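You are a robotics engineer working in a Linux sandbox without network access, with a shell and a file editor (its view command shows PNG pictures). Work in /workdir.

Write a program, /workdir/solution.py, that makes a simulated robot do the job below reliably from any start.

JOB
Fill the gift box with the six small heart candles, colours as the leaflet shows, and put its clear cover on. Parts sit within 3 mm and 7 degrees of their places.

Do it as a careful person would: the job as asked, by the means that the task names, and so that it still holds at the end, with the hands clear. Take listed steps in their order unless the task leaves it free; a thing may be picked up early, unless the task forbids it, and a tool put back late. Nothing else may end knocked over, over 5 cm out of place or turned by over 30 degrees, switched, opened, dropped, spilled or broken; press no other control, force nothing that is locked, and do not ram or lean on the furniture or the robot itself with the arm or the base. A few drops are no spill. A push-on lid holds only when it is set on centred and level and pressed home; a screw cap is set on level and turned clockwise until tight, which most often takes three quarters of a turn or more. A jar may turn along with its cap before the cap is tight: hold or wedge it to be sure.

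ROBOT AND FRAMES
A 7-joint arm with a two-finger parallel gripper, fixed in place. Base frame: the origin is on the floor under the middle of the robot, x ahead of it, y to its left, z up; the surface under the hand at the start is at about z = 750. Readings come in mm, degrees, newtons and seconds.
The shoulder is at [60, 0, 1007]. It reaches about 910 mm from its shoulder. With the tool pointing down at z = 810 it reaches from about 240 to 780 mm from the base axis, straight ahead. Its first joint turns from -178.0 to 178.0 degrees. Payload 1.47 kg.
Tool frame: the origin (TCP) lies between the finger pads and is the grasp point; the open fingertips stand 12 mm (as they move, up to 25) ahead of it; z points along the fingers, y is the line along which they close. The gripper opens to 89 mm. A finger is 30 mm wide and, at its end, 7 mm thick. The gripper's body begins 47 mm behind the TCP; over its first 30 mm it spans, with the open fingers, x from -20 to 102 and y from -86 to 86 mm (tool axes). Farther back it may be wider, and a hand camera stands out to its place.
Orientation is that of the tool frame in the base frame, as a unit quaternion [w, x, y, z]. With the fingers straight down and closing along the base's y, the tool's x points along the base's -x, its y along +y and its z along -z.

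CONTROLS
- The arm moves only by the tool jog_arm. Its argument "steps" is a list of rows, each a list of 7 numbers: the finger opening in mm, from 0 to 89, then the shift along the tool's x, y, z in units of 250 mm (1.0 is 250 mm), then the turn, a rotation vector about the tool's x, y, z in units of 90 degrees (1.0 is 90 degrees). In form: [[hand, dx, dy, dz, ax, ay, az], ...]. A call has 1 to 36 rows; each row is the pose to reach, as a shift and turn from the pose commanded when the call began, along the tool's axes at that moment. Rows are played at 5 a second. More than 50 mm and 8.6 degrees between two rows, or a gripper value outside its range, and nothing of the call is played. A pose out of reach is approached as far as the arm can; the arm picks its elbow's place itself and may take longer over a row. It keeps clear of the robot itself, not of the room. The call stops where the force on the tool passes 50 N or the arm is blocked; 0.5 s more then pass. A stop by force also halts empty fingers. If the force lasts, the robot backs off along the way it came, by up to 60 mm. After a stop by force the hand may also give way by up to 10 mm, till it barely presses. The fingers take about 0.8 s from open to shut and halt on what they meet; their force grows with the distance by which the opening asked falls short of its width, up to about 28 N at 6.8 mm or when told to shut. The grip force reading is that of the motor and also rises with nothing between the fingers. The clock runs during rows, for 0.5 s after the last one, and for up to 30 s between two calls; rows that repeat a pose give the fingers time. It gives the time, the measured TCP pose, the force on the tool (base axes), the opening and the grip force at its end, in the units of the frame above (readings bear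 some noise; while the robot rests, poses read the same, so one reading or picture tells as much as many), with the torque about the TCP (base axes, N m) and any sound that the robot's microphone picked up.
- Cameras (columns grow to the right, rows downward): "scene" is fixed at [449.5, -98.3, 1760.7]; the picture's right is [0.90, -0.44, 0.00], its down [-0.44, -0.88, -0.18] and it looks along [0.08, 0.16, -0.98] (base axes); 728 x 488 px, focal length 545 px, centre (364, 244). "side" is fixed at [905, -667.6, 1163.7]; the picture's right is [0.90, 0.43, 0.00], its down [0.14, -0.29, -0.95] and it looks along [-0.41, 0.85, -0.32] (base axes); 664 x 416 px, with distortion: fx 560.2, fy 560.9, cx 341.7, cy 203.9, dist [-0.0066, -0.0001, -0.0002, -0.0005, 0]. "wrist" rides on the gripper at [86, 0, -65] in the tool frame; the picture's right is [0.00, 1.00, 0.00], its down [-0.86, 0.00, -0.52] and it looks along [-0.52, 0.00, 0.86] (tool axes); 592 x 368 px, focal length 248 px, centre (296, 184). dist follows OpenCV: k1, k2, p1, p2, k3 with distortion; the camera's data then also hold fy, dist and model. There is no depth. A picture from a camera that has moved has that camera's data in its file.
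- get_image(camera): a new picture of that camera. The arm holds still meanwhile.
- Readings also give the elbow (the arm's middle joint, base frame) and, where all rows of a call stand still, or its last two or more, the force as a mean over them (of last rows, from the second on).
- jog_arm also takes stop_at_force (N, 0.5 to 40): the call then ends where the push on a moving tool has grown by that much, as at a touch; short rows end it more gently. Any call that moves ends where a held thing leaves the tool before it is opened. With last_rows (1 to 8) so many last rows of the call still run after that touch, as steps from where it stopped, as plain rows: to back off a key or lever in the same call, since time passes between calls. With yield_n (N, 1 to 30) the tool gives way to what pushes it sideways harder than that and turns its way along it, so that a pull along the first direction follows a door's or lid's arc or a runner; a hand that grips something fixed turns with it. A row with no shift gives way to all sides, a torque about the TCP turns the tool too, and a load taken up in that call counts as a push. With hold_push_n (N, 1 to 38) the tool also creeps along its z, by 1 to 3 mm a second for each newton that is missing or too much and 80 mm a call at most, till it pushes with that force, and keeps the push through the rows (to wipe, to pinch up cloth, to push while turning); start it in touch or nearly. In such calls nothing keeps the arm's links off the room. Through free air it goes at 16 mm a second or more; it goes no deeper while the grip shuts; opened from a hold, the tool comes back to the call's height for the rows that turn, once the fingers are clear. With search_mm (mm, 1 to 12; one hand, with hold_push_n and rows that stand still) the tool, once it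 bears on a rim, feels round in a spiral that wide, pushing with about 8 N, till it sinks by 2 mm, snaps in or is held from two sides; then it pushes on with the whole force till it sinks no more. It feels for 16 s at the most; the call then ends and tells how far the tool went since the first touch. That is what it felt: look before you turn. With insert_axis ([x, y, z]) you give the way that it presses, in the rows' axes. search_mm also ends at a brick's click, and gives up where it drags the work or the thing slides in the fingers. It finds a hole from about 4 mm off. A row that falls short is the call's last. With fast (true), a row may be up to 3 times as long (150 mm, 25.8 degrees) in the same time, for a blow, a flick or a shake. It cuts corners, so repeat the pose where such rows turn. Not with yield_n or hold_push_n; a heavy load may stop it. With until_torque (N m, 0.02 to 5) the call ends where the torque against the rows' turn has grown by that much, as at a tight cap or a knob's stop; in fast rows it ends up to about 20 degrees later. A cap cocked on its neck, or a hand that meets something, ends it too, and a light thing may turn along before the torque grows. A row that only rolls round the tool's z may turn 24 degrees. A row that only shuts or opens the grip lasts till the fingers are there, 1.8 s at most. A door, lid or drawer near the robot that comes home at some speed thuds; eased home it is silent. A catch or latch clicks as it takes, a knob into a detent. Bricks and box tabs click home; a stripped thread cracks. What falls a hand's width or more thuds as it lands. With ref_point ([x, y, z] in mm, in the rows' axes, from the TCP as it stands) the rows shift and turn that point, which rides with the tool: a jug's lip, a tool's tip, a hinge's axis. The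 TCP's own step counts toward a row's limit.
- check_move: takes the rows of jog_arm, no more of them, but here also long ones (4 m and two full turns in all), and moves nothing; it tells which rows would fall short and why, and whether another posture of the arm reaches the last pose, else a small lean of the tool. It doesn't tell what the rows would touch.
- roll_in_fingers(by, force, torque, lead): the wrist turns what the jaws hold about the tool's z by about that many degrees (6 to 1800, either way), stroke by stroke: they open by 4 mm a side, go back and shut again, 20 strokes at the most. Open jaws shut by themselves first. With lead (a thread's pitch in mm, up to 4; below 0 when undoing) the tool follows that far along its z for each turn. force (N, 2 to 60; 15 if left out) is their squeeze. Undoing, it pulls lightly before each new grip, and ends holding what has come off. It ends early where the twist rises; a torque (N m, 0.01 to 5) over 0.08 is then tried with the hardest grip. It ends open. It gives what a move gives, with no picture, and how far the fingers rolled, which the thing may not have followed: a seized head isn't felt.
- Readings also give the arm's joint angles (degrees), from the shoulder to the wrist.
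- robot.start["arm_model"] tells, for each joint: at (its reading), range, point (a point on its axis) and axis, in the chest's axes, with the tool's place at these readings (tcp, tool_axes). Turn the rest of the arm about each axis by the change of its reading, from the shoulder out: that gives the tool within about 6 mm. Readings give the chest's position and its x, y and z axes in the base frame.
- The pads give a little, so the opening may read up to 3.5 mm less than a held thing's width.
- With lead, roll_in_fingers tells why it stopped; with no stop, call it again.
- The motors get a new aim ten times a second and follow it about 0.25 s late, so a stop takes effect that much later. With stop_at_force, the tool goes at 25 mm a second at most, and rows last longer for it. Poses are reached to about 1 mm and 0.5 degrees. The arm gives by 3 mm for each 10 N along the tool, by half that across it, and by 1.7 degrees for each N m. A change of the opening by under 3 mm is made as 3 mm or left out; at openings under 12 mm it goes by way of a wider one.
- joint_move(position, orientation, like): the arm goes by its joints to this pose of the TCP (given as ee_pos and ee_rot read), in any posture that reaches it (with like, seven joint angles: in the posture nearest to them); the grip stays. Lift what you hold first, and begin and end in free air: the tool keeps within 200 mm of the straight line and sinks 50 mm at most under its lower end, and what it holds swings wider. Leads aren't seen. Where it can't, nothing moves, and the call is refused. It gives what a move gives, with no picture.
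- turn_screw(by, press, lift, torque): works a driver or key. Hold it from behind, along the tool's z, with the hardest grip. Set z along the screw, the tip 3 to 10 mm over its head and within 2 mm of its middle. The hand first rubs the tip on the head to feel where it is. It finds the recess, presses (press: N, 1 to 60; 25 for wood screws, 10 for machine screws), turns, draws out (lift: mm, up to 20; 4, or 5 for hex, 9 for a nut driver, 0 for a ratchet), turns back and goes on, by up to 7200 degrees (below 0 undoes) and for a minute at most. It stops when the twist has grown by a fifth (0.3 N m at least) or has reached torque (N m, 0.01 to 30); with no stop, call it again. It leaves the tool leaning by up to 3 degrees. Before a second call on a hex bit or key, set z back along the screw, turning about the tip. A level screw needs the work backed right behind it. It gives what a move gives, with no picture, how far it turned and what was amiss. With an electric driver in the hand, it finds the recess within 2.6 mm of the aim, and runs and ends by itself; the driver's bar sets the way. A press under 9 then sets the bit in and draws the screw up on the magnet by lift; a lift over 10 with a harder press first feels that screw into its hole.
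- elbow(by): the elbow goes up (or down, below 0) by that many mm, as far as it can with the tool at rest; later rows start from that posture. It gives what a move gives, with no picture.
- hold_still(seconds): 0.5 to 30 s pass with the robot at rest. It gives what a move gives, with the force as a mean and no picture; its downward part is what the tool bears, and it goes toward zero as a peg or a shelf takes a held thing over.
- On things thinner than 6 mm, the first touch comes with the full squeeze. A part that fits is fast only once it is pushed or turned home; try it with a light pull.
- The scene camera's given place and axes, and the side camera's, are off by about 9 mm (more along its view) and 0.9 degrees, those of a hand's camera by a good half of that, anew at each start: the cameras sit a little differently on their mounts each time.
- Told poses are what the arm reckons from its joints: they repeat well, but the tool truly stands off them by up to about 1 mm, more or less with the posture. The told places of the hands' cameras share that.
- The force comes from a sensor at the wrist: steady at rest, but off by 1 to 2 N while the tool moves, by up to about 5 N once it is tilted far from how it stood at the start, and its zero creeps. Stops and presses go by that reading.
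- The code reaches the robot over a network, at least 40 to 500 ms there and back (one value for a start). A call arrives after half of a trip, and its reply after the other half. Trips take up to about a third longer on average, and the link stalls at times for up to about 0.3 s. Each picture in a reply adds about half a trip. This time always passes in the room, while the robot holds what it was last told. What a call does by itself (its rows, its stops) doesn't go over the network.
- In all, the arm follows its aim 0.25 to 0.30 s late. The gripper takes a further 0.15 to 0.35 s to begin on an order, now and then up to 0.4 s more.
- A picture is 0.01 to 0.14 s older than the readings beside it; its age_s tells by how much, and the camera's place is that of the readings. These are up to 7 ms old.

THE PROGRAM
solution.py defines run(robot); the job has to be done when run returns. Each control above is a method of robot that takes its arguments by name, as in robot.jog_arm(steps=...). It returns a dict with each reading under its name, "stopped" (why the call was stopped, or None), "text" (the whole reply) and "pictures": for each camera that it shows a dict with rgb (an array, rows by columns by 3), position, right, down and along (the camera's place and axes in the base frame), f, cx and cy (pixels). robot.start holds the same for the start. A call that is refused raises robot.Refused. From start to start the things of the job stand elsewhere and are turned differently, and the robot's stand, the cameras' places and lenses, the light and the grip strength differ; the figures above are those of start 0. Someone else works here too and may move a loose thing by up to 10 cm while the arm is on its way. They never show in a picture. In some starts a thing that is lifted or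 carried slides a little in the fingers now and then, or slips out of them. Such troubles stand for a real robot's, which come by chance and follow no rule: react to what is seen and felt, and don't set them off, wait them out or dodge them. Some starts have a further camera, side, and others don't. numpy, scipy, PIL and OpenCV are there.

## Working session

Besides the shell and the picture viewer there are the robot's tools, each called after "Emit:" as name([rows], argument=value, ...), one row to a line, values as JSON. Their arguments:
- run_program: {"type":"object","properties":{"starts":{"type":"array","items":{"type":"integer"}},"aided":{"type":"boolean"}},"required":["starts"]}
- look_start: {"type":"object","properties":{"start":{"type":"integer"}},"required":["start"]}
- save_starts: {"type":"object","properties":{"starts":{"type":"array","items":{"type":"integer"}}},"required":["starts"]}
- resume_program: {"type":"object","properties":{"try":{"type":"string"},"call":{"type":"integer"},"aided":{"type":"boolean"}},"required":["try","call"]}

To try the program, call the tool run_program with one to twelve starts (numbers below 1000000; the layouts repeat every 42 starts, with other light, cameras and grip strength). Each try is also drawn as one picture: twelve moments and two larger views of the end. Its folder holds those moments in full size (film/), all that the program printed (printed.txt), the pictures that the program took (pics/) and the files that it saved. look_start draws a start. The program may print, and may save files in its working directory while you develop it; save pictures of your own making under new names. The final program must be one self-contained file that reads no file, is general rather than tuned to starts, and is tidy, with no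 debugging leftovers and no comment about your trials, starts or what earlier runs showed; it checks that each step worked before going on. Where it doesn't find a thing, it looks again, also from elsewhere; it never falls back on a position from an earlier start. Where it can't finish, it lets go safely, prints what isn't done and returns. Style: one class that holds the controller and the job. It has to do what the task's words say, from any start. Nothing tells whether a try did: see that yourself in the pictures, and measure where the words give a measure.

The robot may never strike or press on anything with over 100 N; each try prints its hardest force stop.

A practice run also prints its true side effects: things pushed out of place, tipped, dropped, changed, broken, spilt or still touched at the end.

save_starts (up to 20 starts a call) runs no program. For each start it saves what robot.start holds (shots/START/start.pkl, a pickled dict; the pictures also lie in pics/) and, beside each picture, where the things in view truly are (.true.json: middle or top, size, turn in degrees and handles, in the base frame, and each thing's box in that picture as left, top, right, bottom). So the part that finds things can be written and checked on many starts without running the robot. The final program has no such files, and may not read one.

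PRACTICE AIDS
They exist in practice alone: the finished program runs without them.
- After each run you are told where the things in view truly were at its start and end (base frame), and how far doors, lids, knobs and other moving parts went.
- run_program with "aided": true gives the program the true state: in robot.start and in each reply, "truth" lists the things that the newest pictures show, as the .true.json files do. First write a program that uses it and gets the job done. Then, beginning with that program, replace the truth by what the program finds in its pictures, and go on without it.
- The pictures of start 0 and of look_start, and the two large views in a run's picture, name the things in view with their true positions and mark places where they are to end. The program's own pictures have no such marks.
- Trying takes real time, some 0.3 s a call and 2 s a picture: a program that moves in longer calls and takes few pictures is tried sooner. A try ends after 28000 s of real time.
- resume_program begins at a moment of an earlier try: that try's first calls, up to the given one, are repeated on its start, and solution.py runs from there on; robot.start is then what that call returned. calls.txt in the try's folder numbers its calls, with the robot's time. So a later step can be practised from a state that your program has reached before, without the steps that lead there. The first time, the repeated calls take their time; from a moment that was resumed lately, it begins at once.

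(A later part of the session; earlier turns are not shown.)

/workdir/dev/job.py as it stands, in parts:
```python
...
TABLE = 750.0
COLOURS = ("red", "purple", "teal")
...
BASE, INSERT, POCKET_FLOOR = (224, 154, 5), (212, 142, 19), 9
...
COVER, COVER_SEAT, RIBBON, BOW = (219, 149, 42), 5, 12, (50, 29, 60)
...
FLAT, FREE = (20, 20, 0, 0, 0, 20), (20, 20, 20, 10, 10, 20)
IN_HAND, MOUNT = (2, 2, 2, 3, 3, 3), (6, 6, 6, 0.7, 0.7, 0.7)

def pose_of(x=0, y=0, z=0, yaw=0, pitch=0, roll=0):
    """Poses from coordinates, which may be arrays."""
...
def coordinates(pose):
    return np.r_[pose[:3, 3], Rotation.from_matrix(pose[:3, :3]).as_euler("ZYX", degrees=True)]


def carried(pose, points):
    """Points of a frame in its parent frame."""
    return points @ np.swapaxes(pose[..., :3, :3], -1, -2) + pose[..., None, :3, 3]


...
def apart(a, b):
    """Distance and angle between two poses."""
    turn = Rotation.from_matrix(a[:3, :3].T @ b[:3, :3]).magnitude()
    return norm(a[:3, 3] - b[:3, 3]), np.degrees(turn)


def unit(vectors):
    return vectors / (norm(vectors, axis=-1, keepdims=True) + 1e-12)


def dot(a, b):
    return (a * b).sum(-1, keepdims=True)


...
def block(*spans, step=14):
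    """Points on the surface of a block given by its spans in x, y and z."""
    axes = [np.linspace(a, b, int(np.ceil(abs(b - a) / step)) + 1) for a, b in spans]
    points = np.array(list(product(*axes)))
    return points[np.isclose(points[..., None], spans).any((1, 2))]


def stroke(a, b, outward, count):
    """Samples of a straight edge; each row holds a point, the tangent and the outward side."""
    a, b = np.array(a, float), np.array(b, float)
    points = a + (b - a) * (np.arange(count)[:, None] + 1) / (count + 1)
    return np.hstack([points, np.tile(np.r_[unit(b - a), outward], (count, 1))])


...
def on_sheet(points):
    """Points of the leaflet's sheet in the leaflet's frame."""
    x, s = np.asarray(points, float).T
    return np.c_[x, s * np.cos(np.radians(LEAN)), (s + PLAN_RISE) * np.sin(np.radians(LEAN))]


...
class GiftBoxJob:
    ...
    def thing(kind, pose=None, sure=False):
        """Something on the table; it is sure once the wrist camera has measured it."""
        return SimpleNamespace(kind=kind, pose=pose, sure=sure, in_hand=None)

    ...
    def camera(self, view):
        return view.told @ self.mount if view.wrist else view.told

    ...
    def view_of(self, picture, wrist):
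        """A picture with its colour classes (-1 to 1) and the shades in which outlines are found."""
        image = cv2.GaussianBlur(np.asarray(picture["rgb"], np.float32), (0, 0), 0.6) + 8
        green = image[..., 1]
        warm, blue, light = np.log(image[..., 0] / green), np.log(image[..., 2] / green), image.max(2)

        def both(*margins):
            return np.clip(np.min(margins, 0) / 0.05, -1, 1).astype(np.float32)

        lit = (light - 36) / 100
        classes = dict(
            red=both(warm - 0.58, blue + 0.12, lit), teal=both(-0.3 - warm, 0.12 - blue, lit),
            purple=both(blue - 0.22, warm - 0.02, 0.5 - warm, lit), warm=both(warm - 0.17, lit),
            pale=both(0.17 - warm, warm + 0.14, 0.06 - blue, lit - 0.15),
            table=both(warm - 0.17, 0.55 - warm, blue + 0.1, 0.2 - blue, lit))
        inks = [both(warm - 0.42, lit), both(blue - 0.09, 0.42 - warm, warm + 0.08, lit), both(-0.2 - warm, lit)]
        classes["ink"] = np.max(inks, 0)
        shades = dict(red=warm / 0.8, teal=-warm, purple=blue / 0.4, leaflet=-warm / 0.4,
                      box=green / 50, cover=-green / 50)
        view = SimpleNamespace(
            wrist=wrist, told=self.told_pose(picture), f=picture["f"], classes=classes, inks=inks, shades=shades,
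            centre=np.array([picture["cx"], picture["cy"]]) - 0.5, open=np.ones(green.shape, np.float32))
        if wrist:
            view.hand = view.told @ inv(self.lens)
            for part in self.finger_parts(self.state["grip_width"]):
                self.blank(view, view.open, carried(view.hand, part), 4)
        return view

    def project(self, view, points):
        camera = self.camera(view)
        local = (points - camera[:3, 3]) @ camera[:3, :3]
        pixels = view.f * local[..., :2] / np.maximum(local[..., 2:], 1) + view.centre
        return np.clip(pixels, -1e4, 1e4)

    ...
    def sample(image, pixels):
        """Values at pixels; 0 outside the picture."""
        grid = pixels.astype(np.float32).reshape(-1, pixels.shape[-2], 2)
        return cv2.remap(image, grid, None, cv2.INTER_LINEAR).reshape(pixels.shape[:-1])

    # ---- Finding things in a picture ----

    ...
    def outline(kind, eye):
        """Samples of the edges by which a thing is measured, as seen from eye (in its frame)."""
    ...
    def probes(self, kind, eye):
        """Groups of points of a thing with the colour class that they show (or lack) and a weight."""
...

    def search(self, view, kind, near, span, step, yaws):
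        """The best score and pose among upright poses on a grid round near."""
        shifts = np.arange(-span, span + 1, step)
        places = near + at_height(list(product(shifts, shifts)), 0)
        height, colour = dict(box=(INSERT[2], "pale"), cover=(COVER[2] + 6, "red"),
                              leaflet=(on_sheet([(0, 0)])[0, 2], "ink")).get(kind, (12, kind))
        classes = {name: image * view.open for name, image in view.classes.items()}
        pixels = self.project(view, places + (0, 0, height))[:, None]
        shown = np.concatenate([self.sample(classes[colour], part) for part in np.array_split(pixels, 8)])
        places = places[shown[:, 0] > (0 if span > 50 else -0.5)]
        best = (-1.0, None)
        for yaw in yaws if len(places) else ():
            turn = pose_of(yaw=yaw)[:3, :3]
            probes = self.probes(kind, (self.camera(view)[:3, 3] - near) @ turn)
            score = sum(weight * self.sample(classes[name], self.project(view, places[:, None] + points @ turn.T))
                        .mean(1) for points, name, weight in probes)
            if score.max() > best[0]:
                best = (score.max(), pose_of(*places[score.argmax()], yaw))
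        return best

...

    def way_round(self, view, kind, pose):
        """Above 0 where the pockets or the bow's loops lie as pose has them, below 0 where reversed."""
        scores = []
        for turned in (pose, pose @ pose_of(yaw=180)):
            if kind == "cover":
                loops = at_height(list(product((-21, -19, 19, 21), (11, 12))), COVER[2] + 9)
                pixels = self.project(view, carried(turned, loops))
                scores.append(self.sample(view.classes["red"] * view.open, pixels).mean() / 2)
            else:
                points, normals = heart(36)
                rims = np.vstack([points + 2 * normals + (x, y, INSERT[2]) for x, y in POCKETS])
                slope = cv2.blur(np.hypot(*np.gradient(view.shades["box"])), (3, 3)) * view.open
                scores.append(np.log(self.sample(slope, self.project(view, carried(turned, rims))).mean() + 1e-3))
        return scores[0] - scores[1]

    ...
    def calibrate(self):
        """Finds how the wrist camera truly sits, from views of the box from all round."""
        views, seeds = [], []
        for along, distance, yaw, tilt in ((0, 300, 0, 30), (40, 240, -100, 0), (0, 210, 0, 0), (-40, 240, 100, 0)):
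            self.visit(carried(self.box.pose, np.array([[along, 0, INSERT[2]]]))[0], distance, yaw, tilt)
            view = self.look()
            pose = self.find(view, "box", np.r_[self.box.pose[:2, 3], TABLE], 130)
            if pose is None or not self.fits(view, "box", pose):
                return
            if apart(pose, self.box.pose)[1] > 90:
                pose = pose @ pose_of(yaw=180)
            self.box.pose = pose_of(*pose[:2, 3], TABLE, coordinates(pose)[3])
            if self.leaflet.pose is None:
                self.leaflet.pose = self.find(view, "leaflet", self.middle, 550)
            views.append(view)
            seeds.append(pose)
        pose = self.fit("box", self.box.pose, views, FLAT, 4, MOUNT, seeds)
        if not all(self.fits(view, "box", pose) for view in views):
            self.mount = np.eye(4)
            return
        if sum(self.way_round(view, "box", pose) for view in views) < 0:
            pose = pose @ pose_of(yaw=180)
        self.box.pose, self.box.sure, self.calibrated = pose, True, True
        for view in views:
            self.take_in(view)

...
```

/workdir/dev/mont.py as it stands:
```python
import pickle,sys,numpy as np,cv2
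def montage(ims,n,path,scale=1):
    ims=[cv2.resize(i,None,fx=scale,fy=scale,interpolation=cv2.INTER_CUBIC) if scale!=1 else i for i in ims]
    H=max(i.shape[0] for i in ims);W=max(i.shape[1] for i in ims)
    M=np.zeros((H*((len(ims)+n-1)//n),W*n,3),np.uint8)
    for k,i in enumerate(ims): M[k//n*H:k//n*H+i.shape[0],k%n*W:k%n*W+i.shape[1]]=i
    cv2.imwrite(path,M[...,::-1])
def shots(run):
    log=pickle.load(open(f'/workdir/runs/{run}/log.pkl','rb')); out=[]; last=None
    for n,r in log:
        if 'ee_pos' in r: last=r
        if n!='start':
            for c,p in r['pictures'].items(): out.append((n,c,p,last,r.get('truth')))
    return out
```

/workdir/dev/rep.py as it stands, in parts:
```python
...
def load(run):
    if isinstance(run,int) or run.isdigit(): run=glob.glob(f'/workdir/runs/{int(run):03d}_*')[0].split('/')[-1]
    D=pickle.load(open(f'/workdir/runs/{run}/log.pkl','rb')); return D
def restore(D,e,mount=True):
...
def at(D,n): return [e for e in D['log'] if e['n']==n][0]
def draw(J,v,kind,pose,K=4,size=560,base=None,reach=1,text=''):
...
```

View /workdir/dev/v/a.png

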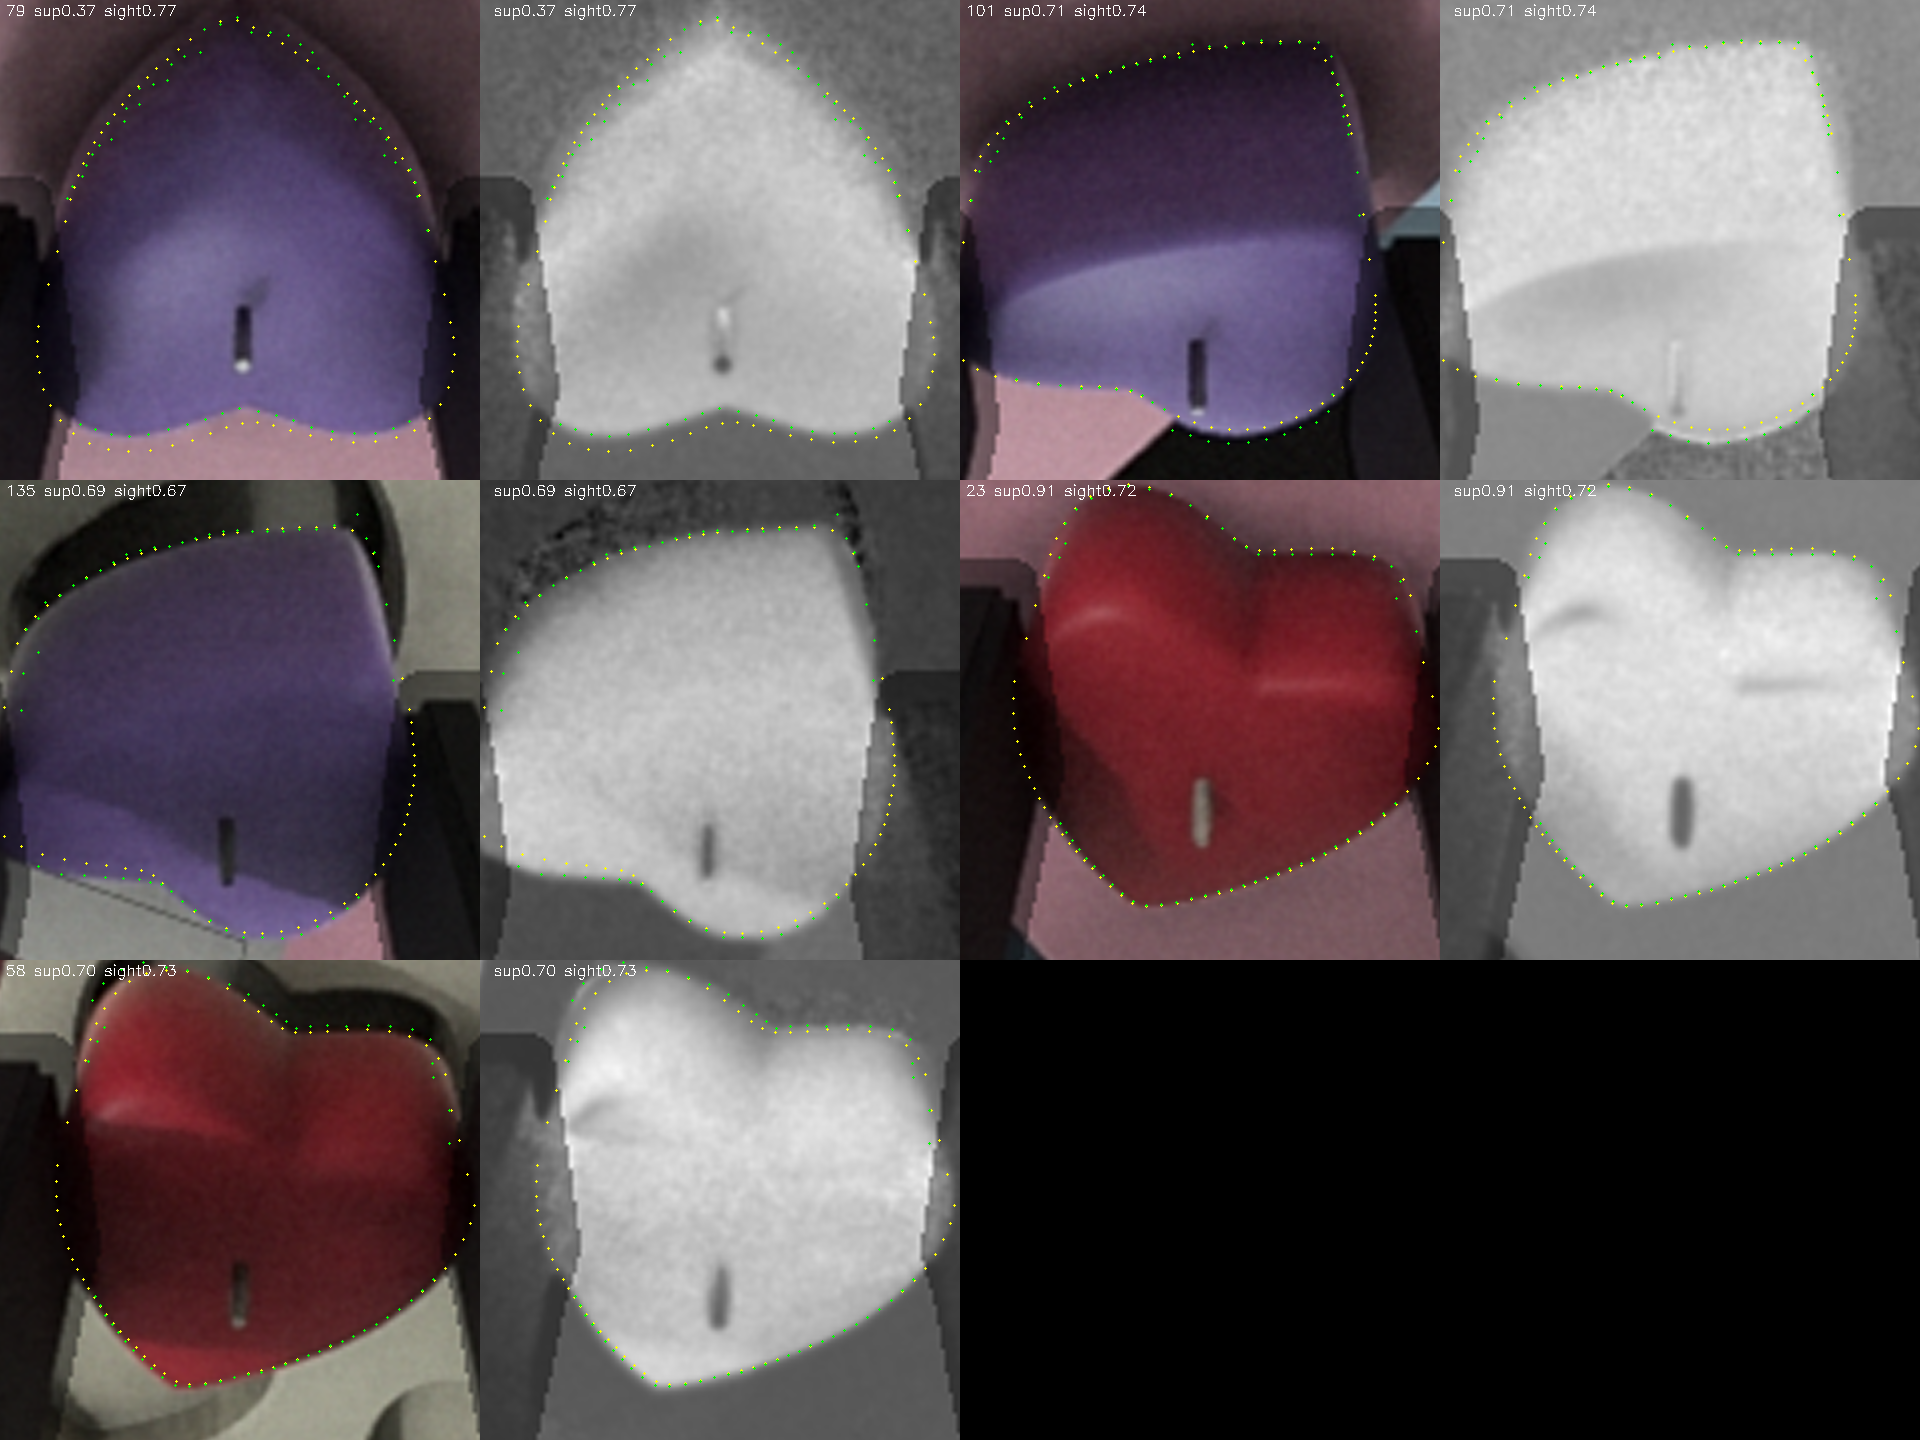

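```bash
cd /workdir/dev; python - <<'E'
s=open('job.py').read()
def rep(a,b,n=1):
    global s
    assert s.count(a)>=1,a
    s=s.replace(a,b)
def between(a,b,new):
    global s
    i=s.index(a); j=s.index(b,i); s=s[:i]+new+s[j:]
rep('IN_HAND, MOUNT = (2, 2, 2, 3, 3, 3), (6, 6, 6, 0.7, 0.7, 0.7)','IN_HAND, MOUNT = (0.4, 0.4, 3, 0.4, 2, 1.5), (6, 6, 6, 0.7, 0.7, 0.7)')
rep('''purple=both(blue - 0.22, warm - 0.02, 0.5 - warm, lit)''','''purple=both(blue - 0.19, warm - 0.02, 0.5 - warm, lit)''')
rep('''f=picture["f"], classes=classes, inks=inks, shades=shades,
            centre=''','''f=picture["f"], image=image, classes=classes, inks=inks,
            shades=shades, centre=''')
rep('''.reshape(pixels.shape[:-1])

''','''.reshape(pixels.shape[:-1] + image.shape[2:])

''')
rep('''return SimpleNamespace(kind=kind, pose=pose, sure=sure, in_hand=None)''','''return SimpleNamespace(kind=kind, pose=pose, sure=sure, askew=False, in_hand=None)''')
between('    def search(self, view','    def way_round','''    def search(self, views, kind, places, turns):
        """Scores and poses, the best first: for each turn the best of the places for the thing's mark."""
        mark, colour = self.mark(kind)
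        classes = [{name: image * view.open for name, image in view.classes.items()} for view in views]
        shown = np.min([np.concatenate([self.sample(shows[colour], self.project(view, part[:, None]))[:, 0]
                                        for part in np.array_split(places, 8)])
                        for view, shows in zip(views, classes)], 0)
        places, found = places[shown >= min(shown.max(), 0.01)], []
        for turn in turns if shown.max() > 0 else ():
            score = 0
            for view, shows in zip(views, classes):
                eye = (self.camera(view)[:3, 3] - places.mean(0)) @ turn[:3, :3] + mark
                for points, name, weight in self.probes(kind, eye):
                    pixels = self.project(view, places[:, None] + carried(turn, points - mark))
                    score = score + weight * self.sample(shows[name], pixels).mean(1) / len(views)
            found.append((score.max(), pose_of(*places[score.argmax()]) @ turn @ pose_of(*-mark)))
        return sorted(found, key=lambda entry: -entry[0])

    @staticmethod
    def mark(kind):
        """A point on a thing's upright axis and the colour class that it shows from every side."""
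        height, colour = dict(box=(INSERT[2], "pale"), cover=(COVER[2] + 6, "red"),
                              leaflet=(on_sheet([(0, 0)])[0, 2], "ink")).get(kind, (12, kind))
        return np.array([0, 0, height], float), colour

    def match(self, view, kind, pose, reach):
        """Pairs the outline's points with edges within reach. Its sight is the share of the outline that is
        in the picture, its support the share of that which lies on an edge."""
        eye = inv(self.camera(view)) @ pose
        edges = self.outline(kind, inv(eye)[:3, 3])
        local = carried(eye, edges[:, :3])
        across = np.cross(edges[:, 3:6] @ eye[:3, :3].T, local)
        normals = unit((across * np.sign(dot(across, edges[:, 6:] @ eye[:3, :3].T)))[:, :2])
        pixels, zoom = self.project(view, carried(pose, edges[:, :3])), view.f / np.maximum(local[:, 2], 1)
        limit = np.clip(reach * zoom, 2.5, 24)[:, None]
        offsets = np.arange(-np.ceil(limit.max()) - 1, np.ceil(limit.max()) + 1.1, 0.5)
        lines = pixels[:, None] + normals[:, None] * offsets[:, None]
        shade, clear = self.sample(view.shades[kind], lines), self.sample(view.open, lines) > 0.99
        slope = np.where(clear[:, :-2] & clear[:, 2:], shade[:, :-2] - shade[:, 2:], np.nan)
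        before, here, after, offsets = slope[:, :-2], slope[:, 1:-1], slope[:, 2:], offsets[2:-2]
        peaks = np.where((here >= before) & (here > after) & (abs(offsets) <= limit), here, 0)
        index = np.arange(len(edges)), (peaks * (1 - 0.5 * (offsets / limit) ** 2)).argmax(1)
        found, sharp = peaks[index] > 0.05, np.clip(peaks[index] / 0.22, 0, 1)
        bulge = np.where(found, (before - 2 * here + after)[index], -1)
        shift = offsets[index[1]] + np.where(found, (before - after)[index], 0) / bulge / 4
        if kind in COLOURS:
            # A change of hue leans toward the darker side; the mix of the two colours shows the true edge.
            lines = pixels[:, None] + normals[:, None] * (shift[:, None] + np.linspace(-2.5, 2.5, 11))[..., None]
            colours = self.sample(view.image, lines)
            colours -= colours[:, -1:]
            mix = np.clip(dot(colours, colours[:, :1]) / (dot(colours[:, :1], colours[:, :1]) + 1), 0, 1)
            shift += (mix.sum((1, 2)) - 5.5) / 2 * sharp
        sighted = clear[:, 2:-2][:, abs(offsets) <= 2].all(1)
        close = np.exp(-0.5 * (shift * np.maximum(sharp, 0.4) / np.maximum(0.9, 0.6 * zoom)) ** 2)
        return SimpleNamespace(
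            points=edges[found, :3], pixels=(pixels + normals * shift[:, None])[found], normals=normals[found],
            weights=sharp[found] ** 2, sight=sighted.mean(), support=(close * found)[sighted].sum() / max(sighted.sum(), 1))

    def fit(self, kind, pose, views, spread, reach=5, pivot=np.eye(4), mount=(0,) * 6, seeds=None):
        """Fits a pose to the outline in some views; spread holds in the frame pivot of the thing. With mount,
        the wrist camera's mount is fitted too, starting from the edges that seeds (a pose a view) lie on."""
        scale, moved = np.r_[spread, mount] * np.tile(np.repeat([1, np.pi / 180], 3), 2), np.zeros(12)
        for turn, share in enumerate((1, 1, 1, 0.7, 0.5, 0.3, 0.3, 0.3)):
            hessian, gradient = np.eye(12), moved.copy()
            for k, view in enumerate(views):
                seen = self.match(view, kind, seeds[k] if seeds and turn < 3 else pose, reach * share)
                if not len(seen.points):
                    continue
                eye, points = inv(self.camera(view)) @ pose @ pivot, carried(inv(pivot), seen.points)
                local = carried(eye, points)
                rays = local[:, :2] / local[:, 2:]
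                errors = dot(view.f * rays + view.centre - seen.pixels, seen.normals)[:, 0]
                by_place = np.c_[seen.normals, -dot(rays, seen.normals)] * view.f / local[:, 2:]
                by_thing = by_place @ eye[:3, :3]
                slopes = scale * np.c_[by_thing, np.cross(points, by_thing), -by_place, np.cross(by_place, local)]
                weights = seen.weights / (1 + (errors / max(0.7, 2 * np.median(abs(errors)))) ** 2)
                hessian += slopes.T @ (slopes * weights[:, None])
                gradient += slopes.T @ (errors * weights)
            step = -np.linalg.solve(hessian, gradient)
            moved += step
            changes = [pose_of(*part[:3], *np.degrees(part[:2:-1])) for part in np.split(step * scale, 2)]
            pose, self.mount = pose @ pivot @ changes[0] @ inv(pivot), self.mount @ changes[1]
        return pose

    def support(self, view, kind, pose):
        seen = self.match(view, kind, pose, 2)
        return seen.support if seen.sight > 0.35 else 0

    def fits(self, view, kind, pose):
        return self.support(view, kind, pose) > (0.6 if kind in COLOURS else 0.5)

    @staticmethod
    def distinct(found, count, angle):
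        """The first poses of a search that are turned well apart."""
        poses = []
        for _, pose in found:
            if len(poses) < count and all(apart(pose, other)[1] > angle for other in poses):
                poses.append(pose)
        return poses

    def find(self, view, kind, near, span):
        """The pose of a thing that stands on the table within span of near, or None."""
        step, turn = (3, 12) if kind in COLOURS else (5, 4) if kind == "cover" else (7, 6)
        mark = self.mark(kind)[0]
        turns = pose_of(yaw=np.arange(0, 180 if kind in ("box", "cover") else 360, turn))
        found = self.search([view], kind, lattice(np.r_[near[:2], TABLE] + mark, span, 0, step), turns)
        exact, poses = view.wrist and self.calibrated, []
        for pose in self.distinct(found, 3 if kind in COLOURS else 1, 70):
            turns = pose_of(yaw=coordinates(pose)[3] + turn * np.linspace(-1, 1, 5))
            score, pose = self.search([view], kind, lattice(pose[:3, 3] + mark, step, 0, step / 2), turns)[0]
            if score > (0.62 if kind == "leaflet" else 0.45):
                fitted = self.fit(kind, pose, [view], FLAT if exact or kind != "box" else FREE, 4)
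                poses += [fitted] if self.fits(view, kind, fitted) else [] if exact else [pose]
        return max(poses, key=lambda pose: self.support(view, kind, pose), default=None)

    def find_askew(self, views, kind, near):
        """The pose of a candle or the cover that may lie any way, from several views, or None."""
        if kind == "cover":
            places = lattice(np.r_[near[:2], TABLE + COVER[2] + 26], 50, 24, 6)
            turns = pose_of(0, 0, 0, *np.meshgrid(np.arange(0, 180, 4), (-12, 0, 12), (-14, 0, 14)))
        else:
            places = lattice(np.r_[near[:2], TABLE + 30], 36, 20, 4)
            core = block((-9, 9), (-9, 9), (-6, 6), step=9)
            solid = sum(self.sample(view.classes[kind] * view.open, self.project(view, places[:, None] + core)).mean(1)
                        for view in views)
            best = places[solid > solid.max() - 0.15]
            places = lattice(best.mean(0), 4, 4, 4)
            leans = [pose_of(yaw=way, pitch=lean) @ pose_of(yaw=-way) for lean in range(0, 91, 18)
                     for way in np.linspace(0, 360, 1 + int(16 * np.sin(np.radians(lean))), endpoint=False)]
            turns = np.array(leans)[:, None] @ pose_of(yaw=np.arange(0, 360, 24))
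        found = self.search(views, kind, places, turns.reshape(-1, 4, 4))
        middle = pose_of(*self.mark(kind)[0])
        poses = [self.fit(kind, pose, views, FREE, 6, middle) for pose in self.distinct(found, 16, 12)]
        scores = [np.mean([self.support(view, kind, pose) for view in views]) for pose in poses]
        return poses[np.argmax(scores)] if poses and max(scores) > 0.42 else None

''')
rep('''def stroke(a, b''','''def lattice(middle, span, rise, step):
    """Points round a middle, up to span aside and up to rise above and below."""
    flat, upright = (np.arange(-(size // step), size // step + 1) * step for size in (span, rise))
    return middle + np.stack(np.meshgrid(flat, flat, upright), -1).reshape(-1, 3)


def stroke(a, b''')
rep('''self.fit("box", self.box.pose, views, FLAT, 4, MOUNT, seeds)''','''self.fit("box", self.box.pose, views, FLAT, 4, mount=MOUNT, seeds=seeds)''')
open('job.py','w').write(s)
E
cat > t2.py <<'E'
from rep import *
import time
D=load(8)
for e in D['log'][1:]:
    J,v=restore(D,e); J.mount=D['log'][-1]['mount']; J.calibrated=True; out=[]
    for t in e['truth']:
        if 'candle' not in t['name'] or t['centre'][2]!=762 or t['tilt']: continue
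        kind=t['name'].split()[1]; p=pose_of(*t['centre'][:2],750,t['yaw']); d=norm(J.camera(v)[:3,3]-p[:3,3])
        if J.match(v,kind,p,1).sight<.6 or d>450: continue
        q=J.find(v,kind,p[:3,3]+[4,-3,0],12); f=J.fit(kind,p,[v],FLAT,4)
        out.append(f"{kind[0]}{d:.0f} "+('NONE' if q is None else f"{coordinates(inv(p)@q)[[0,1,3]]}")+f" {J.support(v,kind,f):.2f}")
    print(e['n'],e['step'],' | '.join(out))
ims=[]
for ns in[(29,32,35),(35,38,44)]:
    Vs=[restore(D,at(D,n)) for n in ns if any(e['n']==n for e in D['log'])]; J=Vs[-1][0]; t0=time.time()
    p=J.find_askew([v for _,v in Vs],'red',np.array([470,70,750])); print(len(Vs),time.time()-t0,p is not None and (coordinates(p),carried(p,np.array([[0,0,12.]])),np.degrees(np.arccos(p[2,2]))),[t for t in at(D,ns[0])['truth'] if 'red' in t['name']][0])
    ims+=[draw(J,v,'red',p,size=400,K=3) for _,v in Vs]
montage(ims,3,'v/a.png')
E
python t2.py
```

```text
4  r333 [-0.2  1.   1.2] 0.82 | t325 [  2.8   5.8 121.5] 0.60 | t382 [ 0.3  0.9 -1.1] 0.94 | r374 [0.6 1.2 0.2] 0.86
6  p410 [-2.1 -0.6 -1. ] 0.86 | t334 [ 0.2  0.9 -1.4] 0.95 | r322 [ 0.7  1.6 -0.8] 0.89 | p321 [ 0.2 -0.2  0.7] 0.83
9  r302 [0.1 0.6 0.6] 0.90 | t301 [-0.4  0.6  0.4] 0.96 | r314 [ 0.6  2.  -0.1] 0.96 | p365 [-0.5 -0.7 -1.5] 0.80
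12  r324 [0.1 0.5 0.5] 0.94 | t303 [-0.1  0.8  0.8] 0.95
16  
19 approach r168 [0.1 0.1 0.6] 0.93 | t152 [-0.3  1.5 -0. ] 0.77
23 pick r131 [0.4 0.4 0.1] 0.96
29 insert p279 [ 0.2 -1.7  1.7] 0.68
32 approach t283 [0.3 0.8 0.2] 0.80 | p318 [-0.8 -0.6 -0.7] 0.78
35 approach t197 [-0.5  0.9 -0.3] 0.89 | p262 [-0.2 -1.  -2. ] 0.78
38 approach t289 [-0.5  0.7 -0.2] 0.78 | t336 [ 0.7  1.2 -0.6] 0.93 | p336 [-0.1 -1.1 -0.3] 0.82
41 approach t197 [-0.5  0.9  0.1] 0.88 | p264 [ 0.1 -1.1 -1.6] 0.82
44 approach t292 [-0.2  0.7 -0.1] 0.78 | t349 [ 0.7  1.1 -0.8] 0.94 | r329 [1.  1.6 0.1] 0.89 | p346 [ 0.3 -0.9 -0. ] 0.89
47 approach t221 [ 0.4  0.8 -0.3] 0.95 | r170 [ 0.8  1.2 -0. ] 0.90
51 pick r133 [-0.   1.3 -0.5] 0.95
55 insert t313 [-0.1  0.8 -2.6] 0.88 | t268 [0.5 1.  0.3] 0.92
58 insert t253 [0.7 1.3 0.6] 0.96
61 insert t251 [ 0.1  1.7 -1. ] 0.94
66 sits t311 [-0.7  0.1 97.9] 0.80 | t266 [0.1 1.6 0.4] 0.95
69 sits t337 [-0.6  0.2  0.9] 0.91 | t300 [0.5 1.2 0.1] 0.93
73 approach p164 [-0.6 -0.3 -0.3] 0.79
75 approach p161 [-1.  -0.2  0. ] 0.72
79 pick p121 [-0.8 -0.4  0. ] 0.79
82 pick p178 [-0.4 -0.1  0.7] 0.79
85 approach p160 [-0.3 -0.1  0.5] 0.75
89 pick p121 [-1.2 -0.6 -0.1] 0.83
92 pick p178 [0.1 0.2 0.6] 0.71
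95 approach t220 [ 0.6  0.8 -0.5] 0.92 | p148 [-0.7 -0.6 -1.4] 0.89
97 approach t193 [ 1.   0.5 -0.3] 0.88 | p149 [-0.6 -0.2  0.8] 0.80
101 pick t169 [ 0.5  0.3 -3.8] 0.79 | p117 [ 0.5 -0.2  2. ] 0.81
106 insert t239 [ 0.8  0.9 -0.9] 0.95 | p189 [ 0.4 -0.1  1.7] 0.81
109 approach p162 [-0.6 -0.6 -0.2] 0.89
113 approach p161 [-0.2  0.   1.2] 0.73
115 approach t196 [ 1.1  1.1 -0.8] 0.90 | p158 [-0.2 -0.1 -1.4] 0.84
119 pick t171 [ 0.8  0.3 -2.1] 0.89 | p125 [ 0.5 -0.8  0.5] 0.86
123 pick t210 [ 1.1  0.9 -0.7] 0.91 | p171 [-0.8 -0.5 -1.3] 0.85
125 approach t205 [ 0.7  0.6 -0.7] 0.90 | p156 [-0.3 -0.1  0.3] 0.79
129 pick t178 [ 0.8  0.7 -3.4] 0.85 | p122 [ 0.1 -0.6  1.4] 0.90
132 insert 
135 insert 
138 insert 
142 insert 
146 insert 
154 put_down p175 [-0.3 -0.2  0.1] 0.78 | p157 [-0.7 -0.7  0.2] 0.86
155 put_down p175 [-0.3 -0.2 -0. ] 0.77 | p157 [-0.7 -0.7  0.2] 0.84
158 approach p201 [-1.1 -0.5 -0.3] 0.79 | p161 [-0.3 -0.5  0.8] 0.74
160 approach p161 [ 0.  -0.2  0.6] 0.74 | p211 [ 0.3 -0.8 -0.1] 0.84
164 pick p121 [-0.7 -0.5  0.3] 0.79 | p184 [ 0.6 -1.   0.7] 0.89
167 pick p178 [0.2 0.  0.6] 0.69 | p225 [ 0.2 -0.8 -0.2] 0.84
170 approach p201 [-1.2 -0.5 -0.8] 0.78 | p161 [-0.8 -0.5 -0.3] 0.78
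172 approach p161 [-0.2  0.1  0. ] 0.76 | p211 [-0.1 -0.9  0.1] 0.84
176 pick p121 [-1.9 -0.4 -0.9] 0.79 | p183 [ 0.6 -0.7  0.3] 0.93
179 pick p177 [-1.   0.3  0.2] 0.71 | p224 [-0.2 -0.4 -0.5] 0.82
182 approach p202 [-2.  -0.6 -0.7] 0.74 | p161 [-0.7 -0.5  0.1] 0.75
186 pick p172 [-2.7 -0.5 -1.4] 0.84 | p122 [ 0.3 -0.7 -0.3] 0.83
189 pick p215 [-1.8 -0.6 -0.1] 0.77 | p177 [ 0.7 -0.2  1.6] 0.72
3 2.158579111099243 (array([488.1,  69.7, 761.8, 116.1, -11.5, -23.1]), array([[484.8,  65.6, 772.6]]), np.float64(25.662800825671575)) {'name': 'small red heart candle', 'centre': [482.0, 61.0, 769.0], 'size': [47.0, 46.0, 24.0], 'yaw': -10.0, 'tilt': 29, 'foot_top_z': [742.0, 795.0]}
3 1.7993521690368652 (array([486.6,  64.4, 759.1,  -9.9, -19.4,  21.9]), array([[482.2,  60.6, 769.6]]), np.float64(28.964372436565412)) {'name': 'small red heart candle', 'centre': [482.0, 61.0, 769.0], 'size': [47.0, 46.0, 24.0], 'yaw': -10.0, 'tilt': 29, 'foot_top_z': [742.0, 795.0]}
```

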